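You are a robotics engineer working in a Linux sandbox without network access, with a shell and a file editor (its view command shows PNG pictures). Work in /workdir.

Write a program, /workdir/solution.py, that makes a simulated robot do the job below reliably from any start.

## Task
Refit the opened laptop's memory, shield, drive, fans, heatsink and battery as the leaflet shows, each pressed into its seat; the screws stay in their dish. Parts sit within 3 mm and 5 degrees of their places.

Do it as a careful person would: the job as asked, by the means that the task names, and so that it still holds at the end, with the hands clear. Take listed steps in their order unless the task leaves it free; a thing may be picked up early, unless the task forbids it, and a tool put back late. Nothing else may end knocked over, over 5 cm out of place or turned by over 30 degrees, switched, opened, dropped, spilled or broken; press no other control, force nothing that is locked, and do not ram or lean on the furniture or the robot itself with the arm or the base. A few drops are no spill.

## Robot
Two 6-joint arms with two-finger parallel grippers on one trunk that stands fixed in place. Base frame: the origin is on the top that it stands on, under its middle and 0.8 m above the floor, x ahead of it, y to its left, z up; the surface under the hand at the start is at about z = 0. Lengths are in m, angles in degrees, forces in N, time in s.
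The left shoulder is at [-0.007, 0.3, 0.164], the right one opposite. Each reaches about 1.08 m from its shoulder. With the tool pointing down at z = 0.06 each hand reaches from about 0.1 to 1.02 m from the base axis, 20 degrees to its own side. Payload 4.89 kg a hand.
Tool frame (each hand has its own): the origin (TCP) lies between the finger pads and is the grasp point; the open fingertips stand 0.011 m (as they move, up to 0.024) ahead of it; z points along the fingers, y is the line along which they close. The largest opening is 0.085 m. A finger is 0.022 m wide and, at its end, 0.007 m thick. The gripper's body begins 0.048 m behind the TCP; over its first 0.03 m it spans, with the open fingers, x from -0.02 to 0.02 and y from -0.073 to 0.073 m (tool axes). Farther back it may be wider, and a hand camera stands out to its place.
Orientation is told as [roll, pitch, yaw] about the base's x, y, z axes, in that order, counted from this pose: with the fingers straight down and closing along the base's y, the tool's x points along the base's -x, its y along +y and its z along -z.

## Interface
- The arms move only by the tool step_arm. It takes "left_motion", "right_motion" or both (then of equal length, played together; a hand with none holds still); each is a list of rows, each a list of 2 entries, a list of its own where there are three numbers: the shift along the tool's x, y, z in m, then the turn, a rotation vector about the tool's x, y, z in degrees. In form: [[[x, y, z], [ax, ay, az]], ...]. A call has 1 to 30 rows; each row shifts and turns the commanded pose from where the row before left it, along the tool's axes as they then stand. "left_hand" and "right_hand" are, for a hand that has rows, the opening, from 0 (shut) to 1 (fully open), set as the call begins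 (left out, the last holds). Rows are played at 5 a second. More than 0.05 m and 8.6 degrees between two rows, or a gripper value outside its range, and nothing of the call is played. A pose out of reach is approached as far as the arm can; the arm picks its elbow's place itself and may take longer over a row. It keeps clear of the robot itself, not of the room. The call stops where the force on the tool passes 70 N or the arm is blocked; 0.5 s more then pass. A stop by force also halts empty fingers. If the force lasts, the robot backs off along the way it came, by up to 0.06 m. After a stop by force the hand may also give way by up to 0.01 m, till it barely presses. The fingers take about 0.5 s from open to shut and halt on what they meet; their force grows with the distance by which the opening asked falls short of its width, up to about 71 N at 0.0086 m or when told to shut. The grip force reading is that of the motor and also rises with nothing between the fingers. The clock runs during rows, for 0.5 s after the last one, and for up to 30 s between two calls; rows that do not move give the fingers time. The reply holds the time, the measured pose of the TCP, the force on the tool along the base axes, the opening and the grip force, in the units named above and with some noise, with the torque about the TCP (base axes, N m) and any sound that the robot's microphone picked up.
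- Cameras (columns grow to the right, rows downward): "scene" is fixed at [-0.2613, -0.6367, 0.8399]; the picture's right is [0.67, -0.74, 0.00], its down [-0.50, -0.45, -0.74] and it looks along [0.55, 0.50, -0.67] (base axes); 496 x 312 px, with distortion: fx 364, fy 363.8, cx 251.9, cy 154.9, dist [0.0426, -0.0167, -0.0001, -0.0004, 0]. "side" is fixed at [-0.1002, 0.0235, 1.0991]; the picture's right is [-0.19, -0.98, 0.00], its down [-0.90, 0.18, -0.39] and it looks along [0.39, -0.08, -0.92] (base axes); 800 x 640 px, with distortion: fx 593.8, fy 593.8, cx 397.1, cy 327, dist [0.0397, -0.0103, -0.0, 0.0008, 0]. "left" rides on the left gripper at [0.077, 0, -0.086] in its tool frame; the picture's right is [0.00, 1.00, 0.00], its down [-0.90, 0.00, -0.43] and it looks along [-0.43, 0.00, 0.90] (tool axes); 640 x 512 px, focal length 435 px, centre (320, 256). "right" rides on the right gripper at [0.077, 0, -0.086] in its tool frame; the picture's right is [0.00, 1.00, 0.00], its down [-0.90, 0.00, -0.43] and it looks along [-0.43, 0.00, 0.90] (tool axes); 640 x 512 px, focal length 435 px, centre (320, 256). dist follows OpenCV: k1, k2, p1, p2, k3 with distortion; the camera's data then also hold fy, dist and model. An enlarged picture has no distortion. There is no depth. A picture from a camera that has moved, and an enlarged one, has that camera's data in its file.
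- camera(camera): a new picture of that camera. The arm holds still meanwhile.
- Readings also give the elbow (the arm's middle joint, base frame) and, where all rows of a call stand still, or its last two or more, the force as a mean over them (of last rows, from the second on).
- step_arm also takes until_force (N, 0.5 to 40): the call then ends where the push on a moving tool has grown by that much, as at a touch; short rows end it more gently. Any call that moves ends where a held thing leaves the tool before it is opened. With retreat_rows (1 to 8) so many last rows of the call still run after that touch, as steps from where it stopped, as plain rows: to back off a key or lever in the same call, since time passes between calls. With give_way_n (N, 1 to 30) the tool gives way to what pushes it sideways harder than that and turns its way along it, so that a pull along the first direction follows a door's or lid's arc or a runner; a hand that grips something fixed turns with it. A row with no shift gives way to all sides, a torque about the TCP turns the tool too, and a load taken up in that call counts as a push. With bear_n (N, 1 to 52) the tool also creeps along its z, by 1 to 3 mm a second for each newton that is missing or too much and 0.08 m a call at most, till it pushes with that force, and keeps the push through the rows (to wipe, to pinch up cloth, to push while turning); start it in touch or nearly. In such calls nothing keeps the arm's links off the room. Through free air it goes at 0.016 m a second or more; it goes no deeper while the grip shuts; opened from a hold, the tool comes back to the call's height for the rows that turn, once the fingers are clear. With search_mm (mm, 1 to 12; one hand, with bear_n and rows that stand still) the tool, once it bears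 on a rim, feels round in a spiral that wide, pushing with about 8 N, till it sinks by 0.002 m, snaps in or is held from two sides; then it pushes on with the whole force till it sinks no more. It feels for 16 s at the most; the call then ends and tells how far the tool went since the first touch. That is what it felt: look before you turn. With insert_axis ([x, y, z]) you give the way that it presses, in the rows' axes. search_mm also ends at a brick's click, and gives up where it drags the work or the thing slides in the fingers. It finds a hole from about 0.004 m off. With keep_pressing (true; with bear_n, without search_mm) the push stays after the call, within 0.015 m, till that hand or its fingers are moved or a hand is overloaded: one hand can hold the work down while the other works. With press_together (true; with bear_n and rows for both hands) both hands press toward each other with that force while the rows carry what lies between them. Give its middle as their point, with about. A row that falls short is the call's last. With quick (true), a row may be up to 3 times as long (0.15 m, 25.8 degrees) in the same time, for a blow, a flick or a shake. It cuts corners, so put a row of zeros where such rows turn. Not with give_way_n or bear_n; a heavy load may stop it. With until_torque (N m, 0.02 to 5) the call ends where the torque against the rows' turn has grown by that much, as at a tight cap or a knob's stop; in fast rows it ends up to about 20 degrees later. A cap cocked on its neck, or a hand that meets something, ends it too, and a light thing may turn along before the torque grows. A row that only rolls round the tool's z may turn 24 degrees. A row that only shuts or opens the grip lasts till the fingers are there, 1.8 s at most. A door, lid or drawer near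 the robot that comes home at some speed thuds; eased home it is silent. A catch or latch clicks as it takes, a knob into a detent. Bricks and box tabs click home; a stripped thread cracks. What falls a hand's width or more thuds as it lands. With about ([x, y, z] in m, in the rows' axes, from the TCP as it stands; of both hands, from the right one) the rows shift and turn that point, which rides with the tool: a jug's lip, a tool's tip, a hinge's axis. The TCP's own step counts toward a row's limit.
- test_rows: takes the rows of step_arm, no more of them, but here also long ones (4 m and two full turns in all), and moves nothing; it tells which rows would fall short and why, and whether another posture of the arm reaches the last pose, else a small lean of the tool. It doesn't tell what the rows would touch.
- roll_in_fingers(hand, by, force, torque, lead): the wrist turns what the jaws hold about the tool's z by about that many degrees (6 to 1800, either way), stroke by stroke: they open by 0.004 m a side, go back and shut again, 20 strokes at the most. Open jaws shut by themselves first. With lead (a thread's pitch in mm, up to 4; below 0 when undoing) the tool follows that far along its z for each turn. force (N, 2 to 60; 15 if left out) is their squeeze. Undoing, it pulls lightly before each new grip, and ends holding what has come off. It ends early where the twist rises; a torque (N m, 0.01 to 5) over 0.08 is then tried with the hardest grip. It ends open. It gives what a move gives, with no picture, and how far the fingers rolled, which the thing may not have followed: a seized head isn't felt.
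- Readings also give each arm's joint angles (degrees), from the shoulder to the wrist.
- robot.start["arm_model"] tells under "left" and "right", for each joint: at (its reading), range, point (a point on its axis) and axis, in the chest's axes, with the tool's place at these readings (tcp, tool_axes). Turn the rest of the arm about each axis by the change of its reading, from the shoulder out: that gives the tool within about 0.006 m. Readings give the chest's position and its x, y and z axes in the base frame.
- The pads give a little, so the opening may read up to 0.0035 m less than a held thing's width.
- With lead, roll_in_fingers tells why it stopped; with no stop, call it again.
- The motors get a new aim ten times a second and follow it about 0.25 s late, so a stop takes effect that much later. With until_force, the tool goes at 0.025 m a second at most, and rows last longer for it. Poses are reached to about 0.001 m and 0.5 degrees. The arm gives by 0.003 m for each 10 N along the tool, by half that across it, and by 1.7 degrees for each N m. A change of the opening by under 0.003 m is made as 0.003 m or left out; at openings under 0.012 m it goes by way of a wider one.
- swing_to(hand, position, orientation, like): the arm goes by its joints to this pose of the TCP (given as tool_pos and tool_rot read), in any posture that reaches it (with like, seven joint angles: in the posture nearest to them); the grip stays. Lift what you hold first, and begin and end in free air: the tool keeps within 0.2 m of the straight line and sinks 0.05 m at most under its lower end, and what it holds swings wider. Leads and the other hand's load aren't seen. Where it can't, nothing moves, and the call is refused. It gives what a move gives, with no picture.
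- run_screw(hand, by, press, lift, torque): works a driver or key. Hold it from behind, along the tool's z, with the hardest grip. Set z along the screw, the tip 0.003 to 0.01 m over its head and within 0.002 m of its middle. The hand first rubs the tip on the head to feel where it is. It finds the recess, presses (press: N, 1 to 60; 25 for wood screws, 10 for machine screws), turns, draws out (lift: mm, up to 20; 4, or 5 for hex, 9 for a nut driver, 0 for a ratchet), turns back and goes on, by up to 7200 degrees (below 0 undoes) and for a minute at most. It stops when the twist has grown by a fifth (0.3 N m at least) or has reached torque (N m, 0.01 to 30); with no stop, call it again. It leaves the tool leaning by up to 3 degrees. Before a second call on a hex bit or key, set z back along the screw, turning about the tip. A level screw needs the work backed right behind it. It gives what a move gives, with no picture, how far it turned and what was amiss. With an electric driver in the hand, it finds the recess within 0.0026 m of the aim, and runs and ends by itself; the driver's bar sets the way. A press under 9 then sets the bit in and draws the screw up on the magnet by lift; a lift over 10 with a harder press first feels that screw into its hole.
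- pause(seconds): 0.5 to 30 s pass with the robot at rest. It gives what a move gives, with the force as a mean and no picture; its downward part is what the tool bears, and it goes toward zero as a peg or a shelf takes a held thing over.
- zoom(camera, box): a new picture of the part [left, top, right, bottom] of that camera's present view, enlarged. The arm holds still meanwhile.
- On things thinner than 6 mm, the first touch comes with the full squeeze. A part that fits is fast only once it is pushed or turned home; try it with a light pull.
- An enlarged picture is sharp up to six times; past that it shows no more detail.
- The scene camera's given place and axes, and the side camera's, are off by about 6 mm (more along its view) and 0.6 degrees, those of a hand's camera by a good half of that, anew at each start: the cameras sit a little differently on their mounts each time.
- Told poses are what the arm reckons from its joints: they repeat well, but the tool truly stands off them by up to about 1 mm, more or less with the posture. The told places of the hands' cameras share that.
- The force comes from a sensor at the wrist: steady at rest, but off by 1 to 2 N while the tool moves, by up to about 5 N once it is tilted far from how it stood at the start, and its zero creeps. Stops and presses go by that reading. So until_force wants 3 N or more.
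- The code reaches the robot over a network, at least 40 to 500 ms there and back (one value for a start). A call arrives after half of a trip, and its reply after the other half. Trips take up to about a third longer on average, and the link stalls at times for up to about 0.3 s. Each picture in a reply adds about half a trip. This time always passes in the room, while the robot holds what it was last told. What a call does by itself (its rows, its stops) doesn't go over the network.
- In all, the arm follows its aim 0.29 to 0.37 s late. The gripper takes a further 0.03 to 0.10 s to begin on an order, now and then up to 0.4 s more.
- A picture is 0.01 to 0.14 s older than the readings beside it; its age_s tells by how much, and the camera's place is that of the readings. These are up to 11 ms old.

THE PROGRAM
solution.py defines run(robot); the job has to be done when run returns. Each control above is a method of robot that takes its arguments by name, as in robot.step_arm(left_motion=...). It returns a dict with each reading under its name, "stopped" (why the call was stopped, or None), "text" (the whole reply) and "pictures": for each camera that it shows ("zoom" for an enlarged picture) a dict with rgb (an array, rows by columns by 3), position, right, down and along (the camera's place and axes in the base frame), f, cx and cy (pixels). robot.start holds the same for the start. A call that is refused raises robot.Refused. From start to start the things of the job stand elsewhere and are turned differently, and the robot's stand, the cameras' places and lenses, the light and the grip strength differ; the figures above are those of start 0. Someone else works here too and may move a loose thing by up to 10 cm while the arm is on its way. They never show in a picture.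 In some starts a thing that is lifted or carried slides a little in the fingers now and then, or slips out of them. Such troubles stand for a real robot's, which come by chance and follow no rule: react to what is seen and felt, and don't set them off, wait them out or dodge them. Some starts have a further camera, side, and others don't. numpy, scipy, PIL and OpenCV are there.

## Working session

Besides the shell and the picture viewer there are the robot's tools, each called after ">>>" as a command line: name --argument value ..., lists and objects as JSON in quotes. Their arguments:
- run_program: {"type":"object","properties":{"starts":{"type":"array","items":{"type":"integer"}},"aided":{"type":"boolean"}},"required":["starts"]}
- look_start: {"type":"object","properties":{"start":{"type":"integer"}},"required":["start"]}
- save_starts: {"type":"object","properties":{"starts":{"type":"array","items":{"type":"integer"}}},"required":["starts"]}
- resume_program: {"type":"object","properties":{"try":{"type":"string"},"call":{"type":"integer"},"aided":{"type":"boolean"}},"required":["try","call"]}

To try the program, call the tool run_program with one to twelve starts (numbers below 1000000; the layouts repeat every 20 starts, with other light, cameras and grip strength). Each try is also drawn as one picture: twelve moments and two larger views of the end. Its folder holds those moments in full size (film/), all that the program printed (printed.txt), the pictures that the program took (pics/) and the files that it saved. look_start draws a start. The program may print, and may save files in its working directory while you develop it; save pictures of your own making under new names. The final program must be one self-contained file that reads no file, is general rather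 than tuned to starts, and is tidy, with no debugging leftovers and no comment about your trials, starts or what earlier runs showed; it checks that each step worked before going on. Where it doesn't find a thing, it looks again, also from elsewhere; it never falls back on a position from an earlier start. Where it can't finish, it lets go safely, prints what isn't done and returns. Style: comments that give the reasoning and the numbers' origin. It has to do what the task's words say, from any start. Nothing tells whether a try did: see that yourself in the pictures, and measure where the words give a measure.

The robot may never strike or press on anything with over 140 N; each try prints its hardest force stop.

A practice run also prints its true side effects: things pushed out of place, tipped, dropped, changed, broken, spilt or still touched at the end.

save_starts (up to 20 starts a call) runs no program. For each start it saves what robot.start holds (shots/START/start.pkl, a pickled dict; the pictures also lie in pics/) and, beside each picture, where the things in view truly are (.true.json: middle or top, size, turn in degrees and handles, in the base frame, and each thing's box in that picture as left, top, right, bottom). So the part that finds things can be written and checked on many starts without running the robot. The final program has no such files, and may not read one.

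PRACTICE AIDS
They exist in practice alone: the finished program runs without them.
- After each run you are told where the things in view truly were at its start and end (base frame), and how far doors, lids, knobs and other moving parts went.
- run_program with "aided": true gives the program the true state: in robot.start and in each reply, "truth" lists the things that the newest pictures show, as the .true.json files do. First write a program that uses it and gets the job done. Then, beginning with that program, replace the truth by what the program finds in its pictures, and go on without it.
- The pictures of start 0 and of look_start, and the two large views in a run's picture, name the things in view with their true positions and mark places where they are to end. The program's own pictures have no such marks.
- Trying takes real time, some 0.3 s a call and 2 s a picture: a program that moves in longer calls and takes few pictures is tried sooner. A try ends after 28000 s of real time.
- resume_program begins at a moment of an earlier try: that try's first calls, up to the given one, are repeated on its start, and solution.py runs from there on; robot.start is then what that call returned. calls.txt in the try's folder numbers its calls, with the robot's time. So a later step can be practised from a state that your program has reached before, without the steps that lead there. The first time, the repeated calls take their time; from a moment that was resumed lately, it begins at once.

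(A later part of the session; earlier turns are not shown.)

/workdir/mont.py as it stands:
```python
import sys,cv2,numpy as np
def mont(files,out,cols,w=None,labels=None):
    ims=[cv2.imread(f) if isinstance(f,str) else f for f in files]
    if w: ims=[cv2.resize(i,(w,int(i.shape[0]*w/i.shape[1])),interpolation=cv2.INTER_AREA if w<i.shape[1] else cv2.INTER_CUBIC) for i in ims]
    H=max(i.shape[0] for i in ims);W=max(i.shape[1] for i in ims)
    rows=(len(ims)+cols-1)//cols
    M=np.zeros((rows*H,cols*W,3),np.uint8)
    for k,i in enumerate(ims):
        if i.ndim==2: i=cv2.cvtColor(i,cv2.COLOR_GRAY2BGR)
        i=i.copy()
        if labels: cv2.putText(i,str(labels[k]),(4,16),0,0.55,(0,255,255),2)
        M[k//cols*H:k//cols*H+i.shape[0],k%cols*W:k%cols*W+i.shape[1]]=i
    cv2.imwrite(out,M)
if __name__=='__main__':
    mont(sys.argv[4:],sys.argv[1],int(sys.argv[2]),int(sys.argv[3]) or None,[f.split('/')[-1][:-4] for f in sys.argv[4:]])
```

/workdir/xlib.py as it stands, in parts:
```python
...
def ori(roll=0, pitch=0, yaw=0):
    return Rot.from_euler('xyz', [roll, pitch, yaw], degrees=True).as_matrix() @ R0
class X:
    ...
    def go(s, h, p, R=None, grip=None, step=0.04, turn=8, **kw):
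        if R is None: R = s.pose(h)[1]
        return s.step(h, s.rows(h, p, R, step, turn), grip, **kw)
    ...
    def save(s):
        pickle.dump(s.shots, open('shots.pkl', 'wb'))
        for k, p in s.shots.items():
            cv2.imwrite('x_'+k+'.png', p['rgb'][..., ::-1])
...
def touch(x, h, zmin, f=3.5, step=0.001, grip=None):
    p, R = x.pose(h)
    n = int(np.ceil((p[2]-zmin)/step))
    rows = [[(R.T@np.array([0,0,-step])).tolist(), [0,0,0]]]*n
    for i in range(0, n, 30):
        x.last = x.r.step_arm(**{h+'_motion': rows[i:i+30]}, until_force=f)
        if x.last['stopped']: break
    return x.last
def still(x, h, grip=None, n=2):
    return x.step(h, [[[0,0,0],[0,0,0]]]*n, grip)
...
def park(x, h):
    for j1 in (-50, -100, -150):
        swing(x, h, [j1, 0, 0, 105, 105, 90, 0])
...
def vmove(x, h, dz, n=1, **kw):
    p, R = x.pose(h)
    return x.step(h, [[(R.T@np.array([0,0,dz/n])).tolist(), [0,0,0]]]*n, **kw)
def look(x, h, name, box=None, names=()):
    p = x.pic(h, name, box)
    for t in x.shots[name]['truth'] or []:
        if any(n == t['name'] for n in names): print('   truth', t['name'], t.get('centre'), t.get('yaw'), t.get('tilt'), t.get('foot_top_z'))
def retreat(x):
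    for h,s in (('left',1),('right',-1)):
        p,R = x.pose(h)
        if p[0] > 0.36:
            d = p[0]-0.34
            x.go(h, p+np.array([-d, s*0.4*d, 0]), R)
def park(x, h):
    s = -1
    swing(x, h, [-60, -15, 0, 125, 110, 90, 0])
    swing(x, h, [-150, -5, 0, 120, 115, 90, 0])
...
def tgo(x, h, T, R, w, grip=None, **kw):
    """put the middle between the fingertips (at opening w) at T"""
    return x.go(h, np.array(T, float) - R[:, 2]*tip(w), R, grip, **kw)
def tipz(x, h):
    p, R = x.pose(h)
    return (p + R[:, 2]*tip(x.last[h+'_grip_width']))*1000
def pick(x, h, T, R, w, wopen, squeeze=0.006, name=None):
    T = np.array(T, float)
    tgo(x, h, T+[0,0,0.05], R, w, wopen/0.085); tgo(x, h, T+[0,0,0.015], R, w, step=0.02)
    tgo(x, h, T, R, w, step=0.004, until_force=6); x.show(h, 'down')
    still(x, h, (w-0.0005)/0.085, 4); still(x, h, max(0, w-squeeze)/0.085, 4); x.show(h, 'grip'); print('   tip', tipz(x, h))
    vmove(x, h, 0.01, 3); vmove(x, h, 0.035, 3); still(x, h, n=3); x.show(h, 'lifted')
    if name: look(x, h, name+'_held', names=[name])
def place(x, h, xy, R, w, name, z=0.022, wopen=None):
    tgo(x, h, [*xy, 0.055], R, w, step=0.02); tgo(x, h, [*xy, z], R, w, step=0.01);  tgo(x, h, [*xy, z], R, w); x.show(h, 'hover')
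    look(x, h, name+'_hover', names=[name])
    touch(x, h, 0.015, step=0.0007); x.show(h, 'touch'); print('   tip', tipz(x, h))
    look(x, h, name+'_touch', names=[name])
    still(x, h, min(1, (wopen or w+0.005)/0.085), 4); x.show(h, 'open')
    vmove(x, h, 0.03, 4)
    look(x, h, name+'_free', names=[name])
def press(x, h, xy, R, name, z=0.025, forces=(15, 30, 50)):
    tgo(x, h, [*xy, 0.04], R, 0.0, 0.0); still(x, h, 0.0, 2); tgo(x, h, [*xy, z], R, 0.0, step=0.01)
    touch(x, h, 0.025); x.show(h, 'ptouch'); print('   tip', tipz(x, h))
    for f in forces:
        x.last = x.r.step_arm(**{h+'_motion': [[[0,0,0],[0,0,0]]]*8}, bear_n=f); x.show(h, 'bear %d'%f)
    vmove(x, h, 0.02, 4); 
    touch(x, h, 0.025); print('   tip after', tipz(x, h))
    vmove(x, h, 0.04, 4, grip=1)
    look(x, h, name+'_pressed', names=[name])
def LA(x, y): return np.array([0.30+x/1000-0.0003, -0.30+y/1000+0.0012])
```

View /workdir/v/a.png

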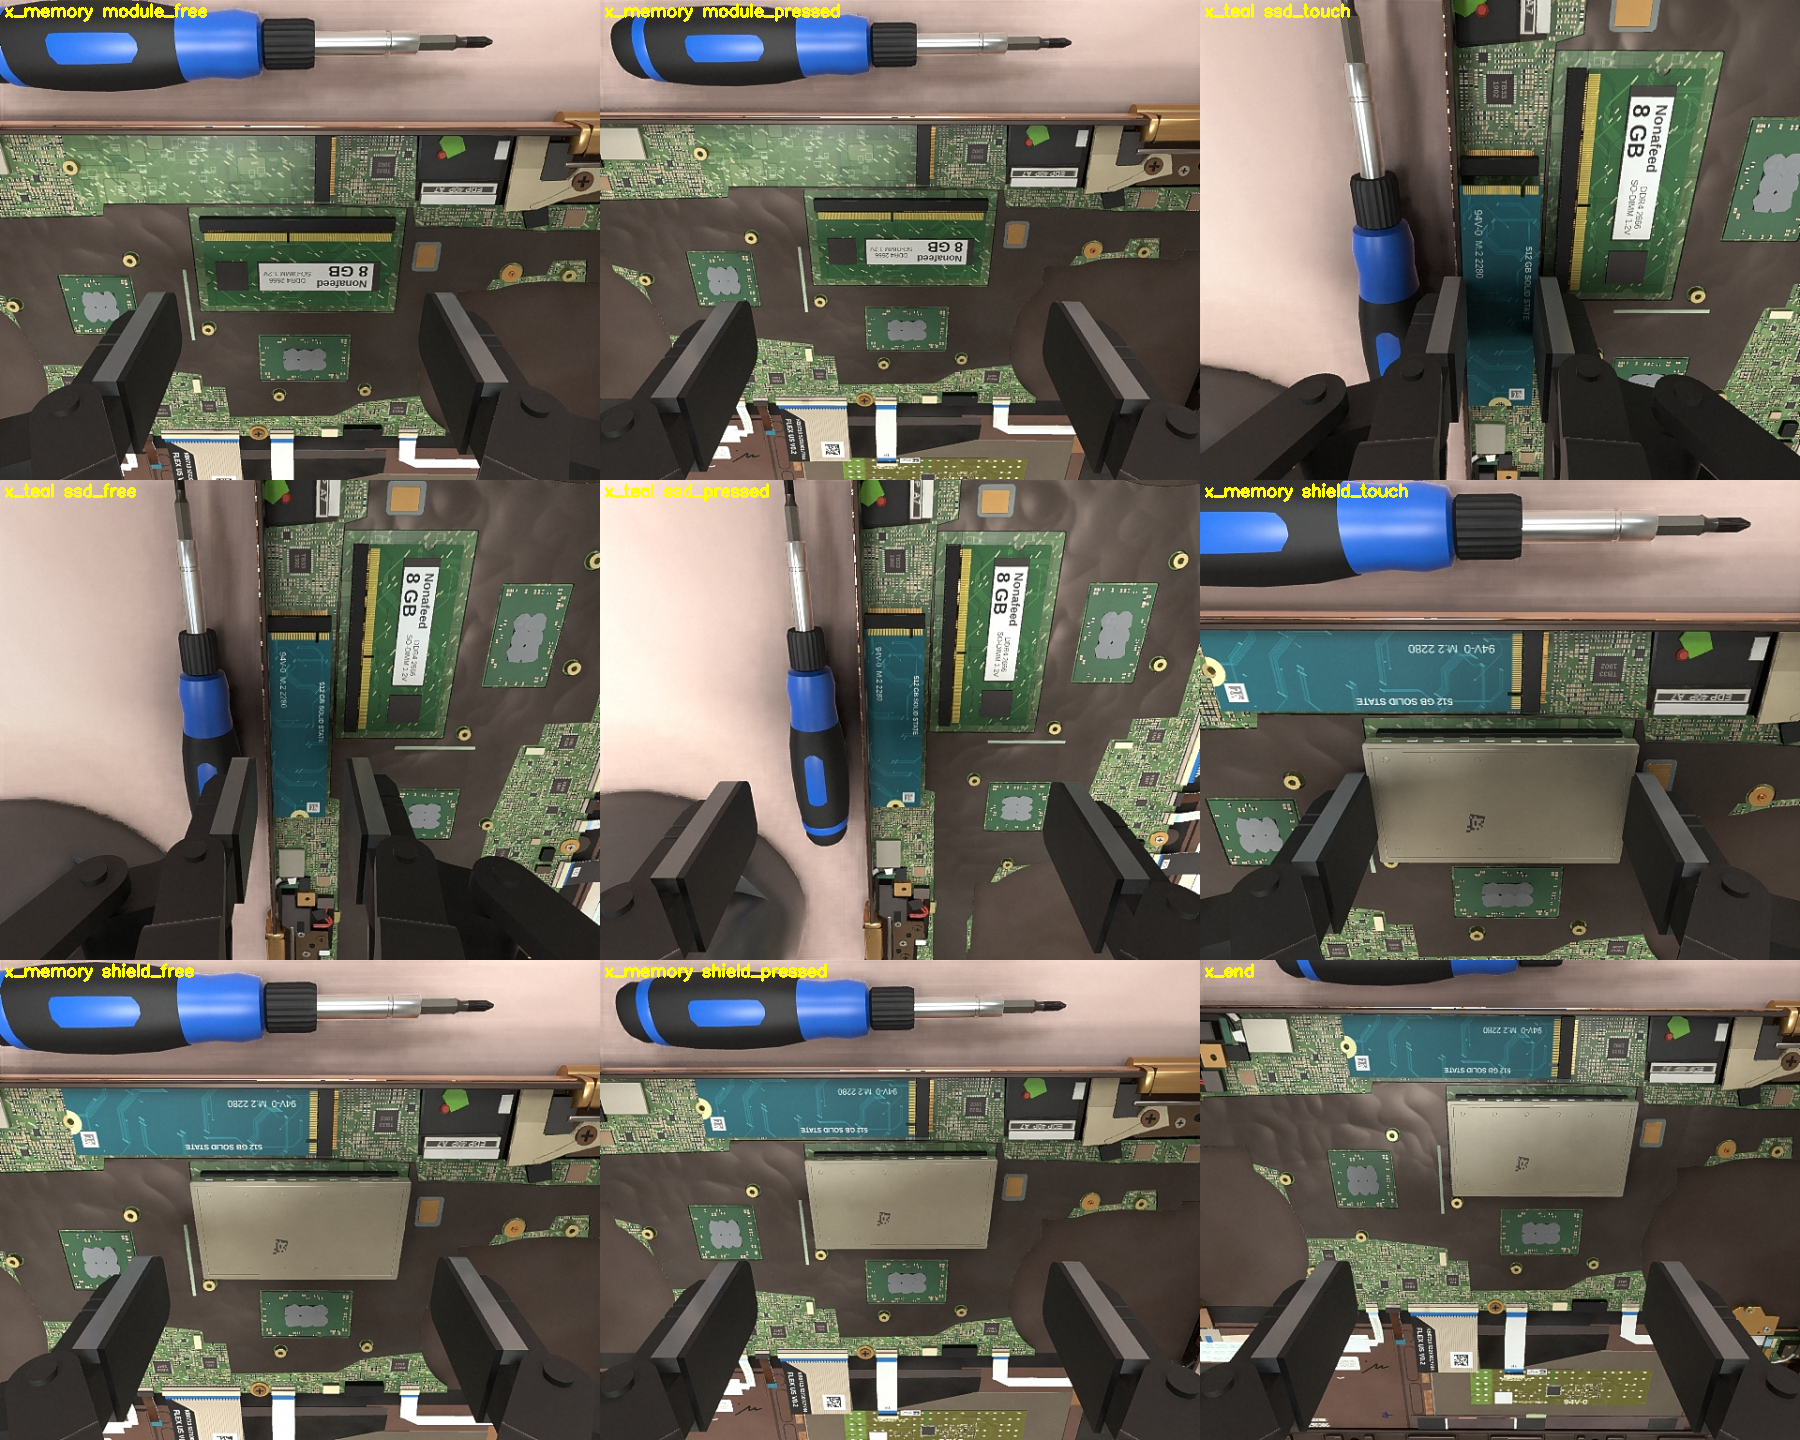

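```bash
cd /workdir && python3 mont.py v/a.png 3 640 shots/{0,12,2,14,18,7}/pics/000_scene.png
python3 - <<'E'
import re
s=open('xlib.py').read()
s=s.replace("""    vmove(x, h, 0.04, 4, grip=1)
    look(x, h, name+'_pressed'""","""    vmove(x, h, 0.04, 4); still(x, h, 1, 3)
    look(x, h, name+'_pressed'""")
open('xlib.py','w').write(s)
E
cat > e9.py <<'E'
def PA(x, y, z): return [x/1000, (y-0.9)/1000, z/1000]
def run(robot):
    x = X(robot); h = 'right'
    retreat(x); park(x, 'left')
    x.go(h, [0.36,-0.3,0.15], ori()); x.go(h, [0.3,0.2,0.1], ori(), 0.0)
    n = 'brown cooling fan'; print('==', n)
    pick(x, h, PA(197,317.8,16), ori(), 0.070, 0.084, name=n)
    place(x, h, LA(-22.4,117.3), ori(), 0.070, n)
    press(x, h, LA(-40,120), ori(), n)
    n = 'black cooling fan'; print('==', n); R = ori(0,10,0)
    pick(x, h, PA(197,222.9,16.5), R, 0.070, 0.084, name=n)
    place(x, h, LA(-23.5,-114.4), R, 0.070, n)
    press(x, h, LA(-42,-116), R, n)
    n = 'heatsink'; print('==', n); R = ori(0,0,90)
    x.go(h, [0.33,-0.2,0.1], ori(), 0.0); x.go(h, [0.33,0.1,0.1], R)
    for q in ((349.5,205),(377,192),(318,155),(366,140),(297,105),(375,155+90)):
        tgo(x, h, PA(*q,35), R, 0); tgo(x, h, PA(*q,26), R, 0); touch(x, h, 0.03); print(q, tipz(x, h)); vmove(x, h, 0.015, 2)
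    x.save()
E
cat xlib.py e9.py > solution.py
```

```text
(no output)
```

View /workdir/v/a.png

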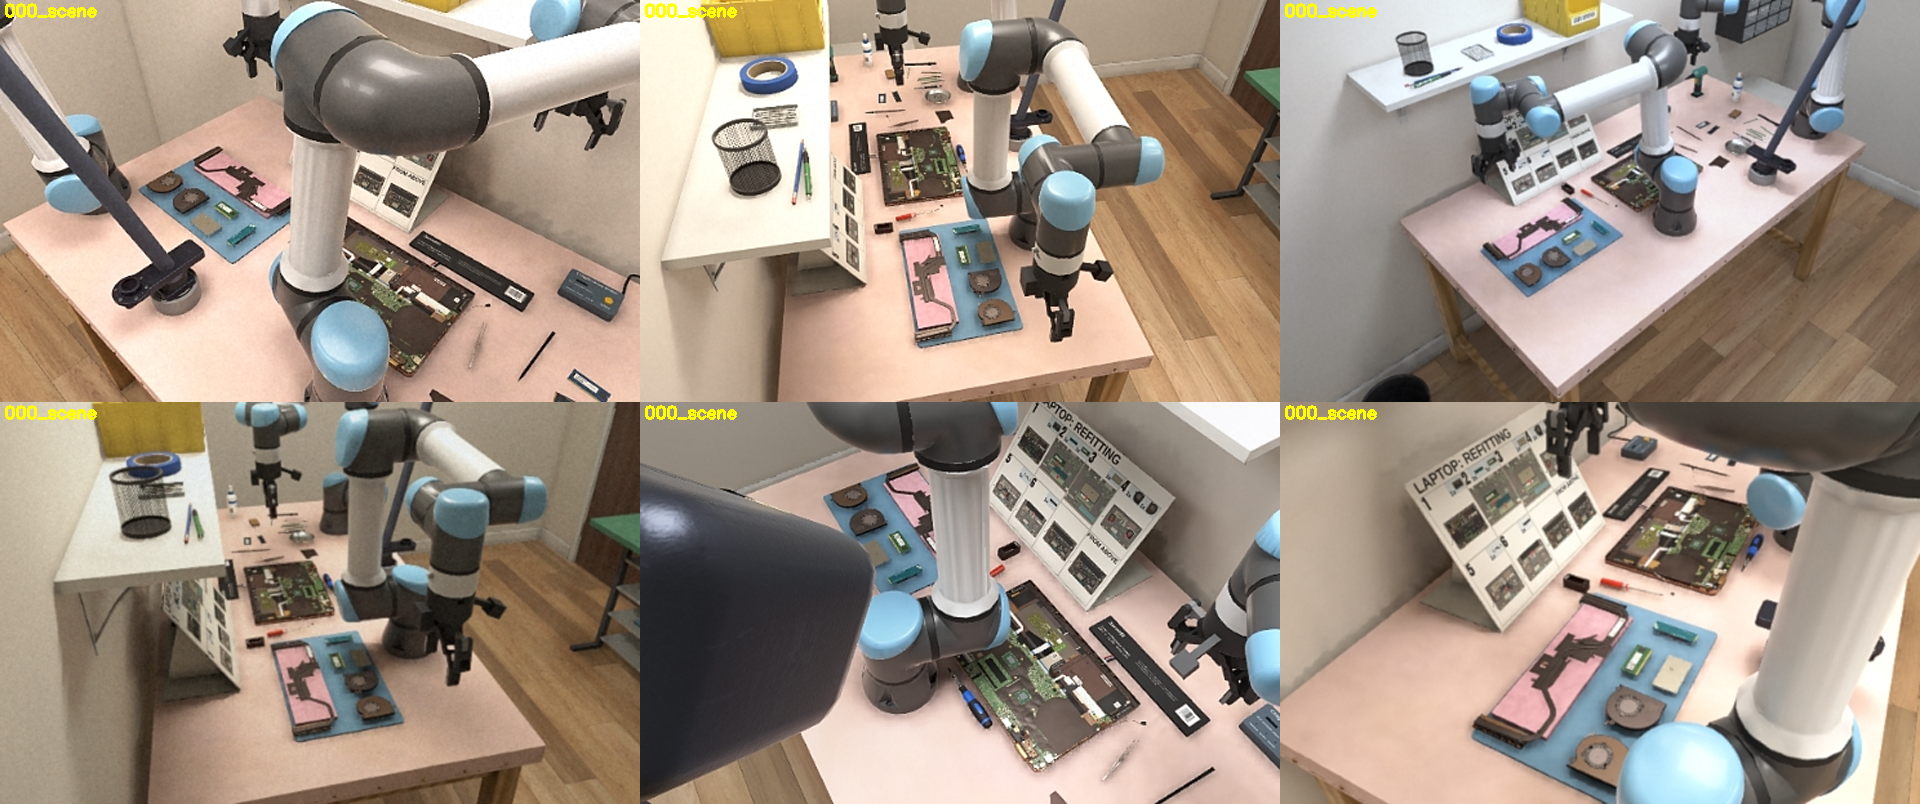

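>>> run_program --starts '[4]' --aided true

```text
start 4: the program ran to its end; ended at 156 s after 93 calls; force stops 0; side effects: none; picture: runs/017_start4/film.png
truly, at the start (base frame, m): memory module middle [0.235, 0.12, 0.016], turned -90.0 degrees; memory shield middle [0.17, 0.12, 0.013], turned -90.0 degrees; teal ssd middle [0.203, 0.025, 0.016], turned 0.0 degrees; brown cooling fan middle [0.191, 0.317, 0.018], turned -90.0 degrees; black cooling fan middle [0.195, 0.227, 0.018], turned -90.0 degrees; heatsink middle [0.342, 0.181, 0.016], turned -90.0 degrees; laptop battery middle [0.474, -0.43, 0.005], turned -90.0 degrees; keyboard ribbon cable middle [0.338, -0.314, 0.009], turned to -0.0 degrees (shut 0.0, open 50.0); sensor ribbon cable middle [0.327, -0.35, 0.01], turned to -0.0 degrees (shut 0.0, open 50.0); backlight ribbon cable middle [0.326, -0.339, 0.01], turned to -0.0 degrees (shut 0.0, open 50.0); usb board ribbon cable middle [0.331, -0.38, 0.009], turned to -0.0 degrees (shut 0.0, open 50.0); red antenna lead middle [0.362, -0.503, 0.045], turned to 150.0 degrees (shut 0.0, open 150.0); touchpad ribbon cable middle [0.338, -0.276, 0.009], turned to -0.0 degrees (shut 0.0, open 50.0); keyboard connector latch middle [0.314, -0.314, 0.012], turned to -0.0 degrees (shut 0.0, open 90.0); laptop lid middle [0.299, -0.3, 0.003], turned to -0.0 degrees (shut 0.0, open 135.0); opened laptop middle [0.298, -0.3, 0.012], turned -90.0 degrees
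truly, at the end (base frame, m): memory module middle [0.235, 0.12, 0.016], turned -90.0 degrees; memory shield middle [0.17, 0.12, 0.013], turned -90.0 degrees; teal ssd middle [0.203, 0.025, 0.016], turned 0.0 degrees; brown cooling fan middle [0.191, 0.317, 0.018], turned -90.0 degrees; black cooling fan middle [0.195, 0.227, 0.018], turned -90.0 degrees; heatsink middle [0.342, 0.181, 0.016], turned -90.0 degrees; laptop battery middle [0.474, -0.43, 0.005], turned -90.0 degrees; laptop parts rest middle [0.265, 0.175, 0.008], turned -90.0 degrees; right fan wheel middle [0.203, 0.22, 0.018], turned to -0.0 degrees (shut 0.0, open 360.0); left fan wheel middle [0.203, 0.32, 0.018], turned to -0.0 degrees (shut 0.0, open 360.0); bit magnetiser middle [0.435, -0.021, 0.01], turned -90.0 degrees; red screwdriver middle [0.33, -0.062, 0.007], turned 98.0 degrees; laptop leaflet middle [0.58, -0.044, 0.133], turned -90.0 degrees; white antenna lead middle [0.271, -0.104, 0.005], turned to 0.0 degrees (shut 0.0, open 150.0)
truly, parts that move: keyboard ribbon cable turns from 0 (shut) to 50 (open) degrees: -0 at the start, -0 to -0 on the way, -0 at the end; sensor ribbon cable turns from 0 (shut) to 50 (open) degrees: -0 at the start, -0 to -0 on the way, -0 at the end; backlight ribbon cable turns from 0 (shut) to 50 (open) degrees: -0 at the start, -0 to -0 on the way, -0 at the end; usb board ribbon cable turns from 0 (shut) to 50 (open) degrees: -0 at the start, -0 to -0 on the way, 0 at the end; red antenna lead turns from 0 (shut) to 150 (open) degrees: 150 at the start, 150 to 150 on the way, 150 at the end; touchpad ribbon cable turns from 0 (shut) to 50 (open) degrees: -0 at the start, -0 to -0 on the way, 0 at the end; keyboard connector latch turns from 0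 (shut) to 90 (open) degrees: -0 at the start, -0 to -0 on the way, -0 at the end; laptop lid turns from 0 (shut) to 135 (open) degrees: -0 at the start, -0 to -0 on the way, -0 at the end
 T [-0.11, 0.35, -0.05] w 0.0 40.6 ['stops so far: 2']
bear 50 t 53.0 [0.2589, -0.1782, 0.0317] [0.0, 0.0, -0.1] F [-8.2, -5.4, 48.6] T [-0.26, 0.83, -0.04] w 0.0 40.6 ['stops so far: 2']
   tip after [ 258.7164 -178.058     7.7284]
   truth brown cooling fan [0.191, 0.317, 0.018] -90.0 0 [0.015, 0.021]
== black cooling fan
down t 65.0 [0.2013, 0.21, 0.0801] [-0.3, 9.7, 0.1] F [0.3, -0.3, -0.2] T [0.05, 0.04, 0.0] w 0.0853 0.1 ['stops so far: 2']
grip t 68.5 [0.2013, 0.2099, 0.0801] [-0.3, 9.7, 0.1] F [0.1, -0.3, -0.2] T [0.05, 0.02, 0.0] w 0.0645 0.2 ['stops so far: 2']
   tip [198.3295 209.8025  62.7208]
lifted t 72.5 [0.2009, 0.2099, 0.1247] [-0.3, 9.7, 0.1] F [0.9, 0.2, -0.7] T [0.0, 0.15, 0.01] w 0.0645 0.1 ['stops so far: 2']
   truth black cooling fan [0.195, 0.227, 0.018] -90.0 0 [0.015, 0.021]
hover t 83.1 [0.2793, -0.4132, 0.0367] [0.2, 9.7, 0.1] F [0.2, -0.4, 0.0] T [0.05, 0.04, 0.0] w 0.0645 0.0 ['stops so far: 2']
   truth black cooling fan [0.195, 0.227, 0.018] -90.0 0 [0.015, 0.021]
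touch t 86.8 [0.2787, -0.413, 0.0295] [0.2, 9.7, 0.1] F [0.4, -0.1, 0.7] T [0.01, 0.03, 0.02] w 0.0645 0.0 ['stops so far: 2', 'stopped in row 14 (right hand): the force on the tool change']
   tip [ 275.7292 -412.9436   12.1206]
   truth black cooling fan [0.195, 0.227, 0.018] -90.0 0 [0.015, 0.021]
open t 88.7 [0.2787, -0.413, 0.0294] [0.2, 9.7, 0.1] F [0.5, 0.2, 0.6] T [-0.02, 0.05, 0.03] w 0.0752 0.0 ['stops so far: 2']
   truth black cooling fan [0.195, 0.227, 0.018] -90.0 0 [0.015, 0.021]
ptouch t 98.5 [0.262, -0.415, 0.0332] [0.0, 9.8, 0.0] F [1.2, -0.7, 0.4] T [0.09, 0.12, 0.01] w 0.0 39.2 ['stops so far: 2', 'stopped in row 18 (right hand): the force on the tool change']
   tip [ 257.9198 -415.        9.5781]
bear 15 t 100.9 [0.2619, -0.415, 0.0332] [0.1, 9.6, 0.1] F [-0.3, 0.9, 13.2] T [0.2, 0.09, -0.01] w 0.0 41.0 ['stops so far: 2']
bear 30 t 102.0 [0.2618, -0.415, 0.0332] [0.1, 9.4, 0.1] F [-2.9, 3.4, 29.4] T [0.23, 0.01, 0.04] w 0.0 40.8 ['stops so far: 2']
bear 50 t 103.0 [0.2618, -0.415, 0.0332] [0.1, 9.4, 0.1] F [-2.9, 3.1, 28.9] T [0.32, 0.01, -0.02] w 0.0 39.2 ['stops so far: 2']
   tip after [ 256.2787 -414.9674    9.8858]
   truth black cooling fan [0.195, 0.227, 0.018] -90.0 0 [0.015, 0.021]
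== heatsink
(349.5, 205) [350.5414 204.5161  18.2284]
(377, 192) [377.6421 190.7165  16.4284]
(318, 155) [318.091  154.3574  17.5292]
(366, 140) [366.1414 138.8161  17.1284]
(297, 105) [297.2001 104.1163  19.9284]
(375, 245) [375.5418 243.8002  14.4283]
```

```bash
cd /workdir && cat runs/017_start4/printed.txt | cut -c1-260 | head -24; head -14 runs/017_start4/calls.txt | cut -c1-300
```

```text
swing left [-4.5, -12.7, 0.0, 113.3, 100.4, 89.2, 18.9] [0.4607, 0.3136, 0.2641] stopped (left hand): the arm was blocked; the commanded pose is now the measured one
swing left [-4.9, -12.8, 0.0, 113.3, 100.4, 89.3, 18.4] [0.4607, 0.3173, 0.2646] stopped (left hand): the arm was blocked; the commanded pose is now the measured one
== brown cooling fan
down t 13.6 [0.2453, 0.2608, 0.0906] [0.0, -0.1, 0.1] F [0.1, -0.6, -0.1] T [0.11, 0.0, 0.0] w 0.084 0.1 ['stops so far: 2']
grip t 17.1 [0.2452, 0.261, 0.0915] [0.0, -0.1, 0.1] F [0.4, -0.6, 0.1] T [0.09, 0.07, 0.0] w 0.064 0.0 ['stops so far: 2']
   tip [245.231  261.0001  73.7335]
lifted t 21.2 [0.2452, 0.2607, 0.1359] [0.0, -0.1, 0.1] F [0.6, 0.5, -0.5] T [-0.08, 0.09, -0.01] w 0.064 0.1 ['stops so far: 2']
   truth brown cooling fan [0.191, 0.317, 0.018] -90.0 0 [0.015, 0.021]
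hover t 29.2 [0.2771, -0.1811, 0.038] [0.0, -0.1, 0.1] F [1.1, -0.5, -0.5] T [0.08, 0.15, 0.01] w 0.064 0.0 ['stops so far: 2']
   truth brown cooling fan [0.191, 0.317, 0.018] -90.0 0 [0.015, 0.021]
touch t 33.7 [0.2769, -0.1812, 0.028] [0.0, -0.1, 0.1] F [0.2, -0.2, 0.3] T [0.02, 0.05, 0.02] w 0.064 0.3 ['stops so far: 2', 'stopped in row 18 (right hand): the force on the tool change']
   tip [ 276.931  -181.1999   10.2335]
   truth brown cooling fan [0.191, 0.317, 0.018] -90.0 0 [0.015, 0.021]
open t 35.6 [0.2769, -0.1812, 0.0279] [0.0, -0.1, 0.1] F [0.3, -0.3, -0.2] T [0.05, 0.04, 0.02] w 0.0752 0.0 ['stops so far: 2']
   truth brown cooling fan [0.191, 0.317, 0.018] -90.0 0 [0.015, 0.021]
ptouch t 45.9 [0.259, -0.1783, 0.0317] [0.0, 0.2, 0.0] F [0.0, 0.2, 0.4] T [-0.04, -0.01, 0.01] w 0.0 41.3 ['stops so far: 2', 'stopped in row 20 (right hand): the force on the tool change']
   tip [ 258.9163 -178.3       7.7284]
bear 15 t 48.3 [0.259, -0.1783, 0.0317] [0.0, 0.1, -0.1] F [-3.5, -1.7, 13.0] T [-0.07, -0.03, -0.01] w 0.0 41.0 ['stops so far: 2']
bear 30 t 50.6 [0.259, -0.1783, 0.0316] [0.0, 0.1, -0.1] F [-6.6, -4.1, 29.8] T [-0.11, 0.35, -0.05] w 0.0 40.6 ['stops so far: 2']
bear 50 t 53.0 [0.2589, -0.1782, 0.0317] [0.0, 0.0, -0.1] F [-8.2, -5.4, 48.6] T [-0.26, 0.83, -0.04] w 0.0 40.6 ['stops so far: 2']
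   tip after [ 258.7164 -178.058     7.7284]
   truth brown cooling fan [0.191, 0.317, 0.018] -90.0 0 [0.015, 0.021]
== black cooling fan
down t 65.0 [0.2013, 0.21, 0.0801] [-0.3, 9.7, 0.1] F [0.3, -0.3, -0.2] T [0.05, 0.04, 0.0] w 0.0853 0.1 ['stops so far: 2']
1 1.1 s step_arm
2 2.5 s step_arm
3 4.3 s swing_to
4 5.3 s swing_to
5 6.9 s step_arm
6 10.4 s step_arm
7 11.7 s step_arm
8 12.7 s step_arm
9 13.6 s step_arm
10 15.4 s step_arm
11 17.1 s step_arm
12 18.5 s step_arm
13 19.9 s step_arm
14 21.2 s step_arm
```

View /workdir/runs/017_start4/film.png

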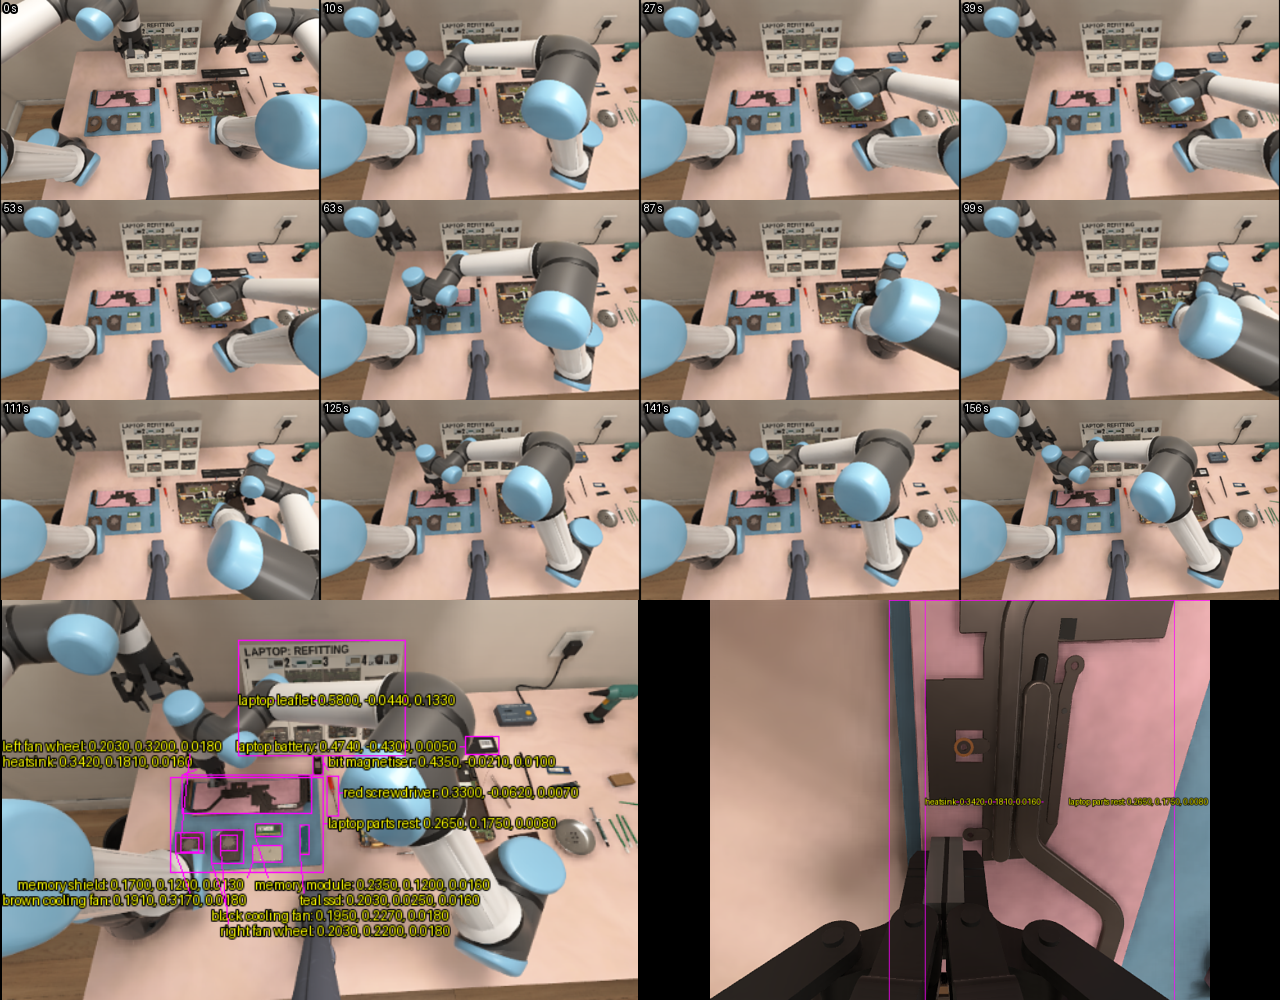

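```bash
cd /workdir && python3 - <<'E'
import pickle,numpy as np
np.set_printoptions(precision=4,suppress=True,linewidth=160)
s=pickle.load(open('shots/0/start.pkl','rb'))
print(s.keys())
for h in ('left','right'):
    for k,v in s['arm_model'][h].items(): print(h,k,v)
for i in range(20):
    s=pickle.load(open('shots/%d/start.pkl'%i,'rb'))
    print(i,s['left_tool_pos'],s['left_tool_rot'],s['left_joint angles'][6],s['right_tool_pos'],s['right_tool_rot'],s['right_joint angles'][6],s['chest position'],s['arm_model']['left']['point'][0],list(s['pictures']))
print(s['pictures']['left'].keys(), {k:v for k,v in s['pictures']['left'].items() if k!='rgb'})
print(s['text'])
E
```

```text
dict_keys(['stopped', 'text', 'time_s', 'left_tool_pos', 'left_tool_rot', 'left_contact_force', 'left_torque', 'left_grip_width', 'left_grasp_force', 'left_joint angles', 'left_elbow', 'right_tool_pos', 'right_tool_rot', 'right_contact_force', 'right_torque', 'right_grip_width', 'right_grasp_force', 'right_joint angles', 'right_elbow', 'chest position', 'chest axes', 'pictures', 'arm_model'])
left at [29.26, -7.1, 0.0, 98.11, 91.01, 89.99, 29.21]
left range [[-170.0, 170.0], [-95.0, 112.0], [0.0, 0.0], [2.0, 164.0], [-66.0, 273.0], [-170.0, 170.0], [-175.0, 175.0]]
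left point [[0.06, 0.42, 0.0], [-0.0074, 0.2996, 0.0], [-0.0074, 0.2996, 0.0], [0.0107, 0.4396, 0.4218], [0.3527, 0.248, 0.4149], [0.2906, 0.1372, 0.4149], [0.3778, 0.0883, 0.3149]]
left axis [[0.0, 0.0, -1.0], [0.4887, 0.8724, 0.0], [0.0, 0.0, 0.0], [0.4887, 0.8724, 0.0], [-0.4887, -0.8724, 0.0], [0.8724, -0.4887, 0.0001], [0.0, 0.0002, 1.0]]
left slides [False, False, False, False, False, False, False]
left tcp [0.3778, 0.0883, 0.1729]
left tool_axes [[-1.0, 0.0008, 0.0], [0.0008, 1.0, -0.0002], [0.0, -0.0002, -1.0]]
right at [-21.39, 4.68, 0.0, 86.12, 90.82, 89.97, -21.32]
right range [[-170.0, 170.0], [-95.0, 112.0], [0.0, 0.0], [2.0, 164.0], [-66.0, 273.0], [-170.0, 170.0], [-175.0, 175.0]]
right point [[0.06, -0.42, 0.0], [0.1103, -0.2915, 0.0], [0.1103, -0.2915, 0.0], [0.0948, -0.4261, 0.4236], [0.4598, -0.569, 0.4182], [0.5061, -0.4508, 0.4182], [0.5993, -0.4872, 0.3182]]
right axis [[0.0, 0.0, 1.0], [0.3646, 0.9311, 0.0], [0.0, 0.0, 0.0], [0.3646, 0.9311, 0.0], [-0.3646, -0.9311, 0.0], [-0.9311, 0.3646, -0.0003], [0.0005, 0.0004, -1.0]]
right slides [False, False, False, False, False, False, False]
right tcp [0.5994, -0.4872, 0.1761]
right tool_axes [[-1.0, 0.0012, -0.0005], [0.0012, 1.0, 0.0004], [0.0005, 0.0004, -1.0]]
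0 [0.3778, 0.0881, 0.3368] [0.0, 0.0, -0.1] 29.2 [0.5993, -0.4874, 0.3401] [0.0, 0.0, -0.1] -21.3 [-0.0001, -0.0, 0.1639] [0.06, 0.42, 0.0] ['scene', 'right', 'left', 'side']
1 [0.3847, 0.0536, 0.3026] [0.0, 0.0, 0.0] 32.6 [0.391, -0.2689, 0.3434] [0.0, 0.0, 0.0] 2.9 [-0.0001, 0.0001, 0.1639] [0.06, 0.42, 0.0] ['scene', 'right', 'left', 'side']
2 [0.3506, 0.8936, 0.285] [-0.2, 0.0, -0.1] -72.6 [0.3873, 0.0336, 0.3266] [0.0, 0.0, 0.0] 40.4 [-0.0001, 0.0, 0.164] [0.06, 0.42, 0.0] ['scene', 'right', 'left', 'side']
3 [0.377, 0.0937, 0.2603] [0.0, 0.0, 0.0] 28.7 [0.3938, -0.2653, 0.2882] [0.0, 0.0, 0.0] 3.5 [0.0001, 0.0001, 0.1638] [0.06, 0.42, 0.0] ['scene', 'right', 'left', 'side']
4 [0.3809, 0.0761, 0.3063] [0.0, 0.0, 0.0] 30.4 [0.4407, -0.3467, 0.2463] [0.1, 0.0, -0.1] -9.3 [0.0001, 0.0001, 0.1641] [0.06, 0.42, 0.0] ['scene', 'right', 'left', 'side']
5 [0.3875, 0.035, 0.278] [-0.1, 0.0, 0.0] 34.2 [0.5773, -0.4826, 0.2392] [0.0, 0.0, -0.1] -21.8 [-0.0001, -0.0001, 0.164] [0.06, 0.42, 0.0] ['scene', 'right', 'left', 'side']
6 [0.3801, 0.0786, 0.3289] [0.0, 0.0, 0.0] 30.2 [0.4392, -0.3495, 0.3073] [0.1, -0.1, 0.0] -9.8 [-0.0001, -0.0001, 0.1638] [0.06, 0.42, 0.0] ['scene', 'right', 'left', 'side']
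7 [0.3869, 0.0328, 0.311] [0.0, 0.1, 0.1] 34.5 [0.6161, -0.4826, 0.3118] [0.0, 0.0, 0.0] -20.2 [-0.0001, 0.0, 0.1638] [0.06, 0.42, 0.0] ['scene', 'right', 'left', 'side']
8 [0.3827, 0.0665, 0.311] [0.0, 0.0, 0.0] 31.3 [0.5147, -0.467, 0.298] [0.0, 0.0, 0.0] -23.0 [0.0001, 0.0, 0.1641] [0.06, 0.42, 0.0] ['scene', 'right', 'left', 'side']
9 [0.3872, 0.0338, 0.2918] [-0.1, 0.0, -0.3] 34.1 [0.4007, -0.2546, 0.3057] [0.0, 0.0, 0.0] 5.2 [-0.0, 0.0, 0.164] [0.06, 0.42, 0.0] ['scene', 'right', 'left', 'side']
10 [0.3873, 0.0304, 0.276] [0.0, 0.0, 0.0] 34.7 [0.4459, -0.3402, 0.3317] [0.0, -0.1, -0.1] -8.2 [0.0, -0.0001, 0.1639] [0.06, 0.42, 0.0] ['scene', 'right', 'left', 'side']
11 [0.3864, 0.0437, 0.2805] [0.0, -0.1, 0.0] 33.4 [0.6151, -0.5173, 0.2509] [0.0, 0.0, 0.0] -23.6 [0.0001, 0.0001, 0.164] [0.06, 0.42, 0.0] ['scene', 'right', 'left', 'side']
12 [0.2078, 0.9176, 0.3357] [0.0, 0.0, 0.0] -88.4 [0.3851, 0.0492, 0.3423] [0.0, 0.1, -0.1] 41.8 [0.0001, -0.0002, 0.164] [0.06, 0.42, 0.0] ['scene', 'right', 'left', 'side']
13 [0.3841, 0.0599, 0.292] [0.0, 0.0, 0.0] 32.0 [0.4387, -0.3487, 0.2506] [0.1, 0.1, 0.0] -9.7 [-0.0001, -0.0001, 0.1639] [0.06, 0.42, 0.0] ['scene', 'right', 'left', 'side']
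14 [0.2078, 0.9147, 0.331] [0.0, 0.0, 0.0] -88.4 [0.3843, 0.0567, 0.297] [0.1, -0.1, 0.0] 42.3 [-0.0001, 0.0, 0.1641] [0.06, 0.42, 0.0] ['scene', 'right', 'left', 'side']
15 [0.3789, 0.0823, 0.2402] [0.0, -0.1, -0.1] 29.8 [0.499, -0.441, 0.3364] [0.0, 0.0, -0.1] -20.4 [0.0001, 0.0001, 0.1641] [0.06, 0.42, 0.0] ['scene', 'right', 'left', 'side']
16 [0.3864, 0.0384, 0.322] [0.0, 0.0, 0.0] 34.0 [0.3921, -0.2676, 0.3101] [0.0, 0.0, 0.0] 3.1 [-0.0001, 0.0001, 0.164] [0.06, 0.42, 0.0] ['scene', 'right', 'left', 'side']
17 [0.3872, 0.0304, 0.2574] [0.1, 0.0, 0.1] 34.8 [0.4565, -0.3268, 0.2402] [0.0, -0.1, 0.1] -6.1 [0.0001, -0.0001, 0.1639] [0.06, 0.42, 0.0] ['scene', 'right', 'left', 'side']
18 [0.3498, 0.9002, 0.2904] [0.0, 0.0, 0.0] -72.7 [0.3847, 0.0556, 0.2908] [0.0, 0.0, 0.0] 42.2 [0.0001, -0.0001, 0.164] [0.06, 0.42, 0.0] ['scene', 'right', 'left', 'side']
19 [0.3791, 0.0853, 0.2609] [0.0, 0.0, 0.0] 29.5 [0.4406, -0.3462, 0.3101] [0.1, 0.0, 0.1] -9.4 [-0.0, 0.0001, 0.1639] [0.06, 0.42, 0.0] ['scene', 'right', 'left', 'side']
dict_keys(['position', 'right', 'down', 'along', 'f', 'cx', 'cy', 'age_s', 'rgb']) {'position': array([0.3029, 0.0856, 0.3473]), 'right': array([-0.0018,  1.    , -0.0018]), 'down': array([0.9025, 0.0024, 0.4306]), 'along': array([ 0.4306, -0.0008, -0.9025]), 'f': 435.1, 'cx': 320.0, 'cy': 256.0, 'age_s': 0.102}
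time_s: 0.0
left_tool_pos: [0.3791, 0.0853, 0.2609]
left_tool_rot: [0.0, 0.0, 0.0]
left_contact_force: [0.0, 0.0, 0.0]
left_torque: [0.0, 0.0, 0.0]
left_grip_width: 0.0851
left_grasp_force: 0.0
left_joint angles: [29.5, -5.4, 0.0, 107.8, 102.4, 90.0, 29.5]
left_elbow: [0.0209, 0.434, 0.587]
right_tool_pos: [0.4406, -0.3462, 0.3101]
right_tool_rot: [0.1, 0.0, 0.1]
right_contact_force: [0.0, 0.0, 0.0]
right_torque: [0.0, 0.0, 0.0]
right_grip_width: 0.0851
right_grasp_force: 0.1
right_joint angles: [-9.3, -17.5, 0.0, 110.0, 92.5, 89.9, -9.4]
right_elbow: [-0.065, -0.3918, 0.5691]
chest position: [-0.0, 0.0001, 0.1639]
chest axes: [[1.0, 0.0, 0.0], [0.0, 1.0, 0.0], [0.0, 0.0, 1.0]]
```

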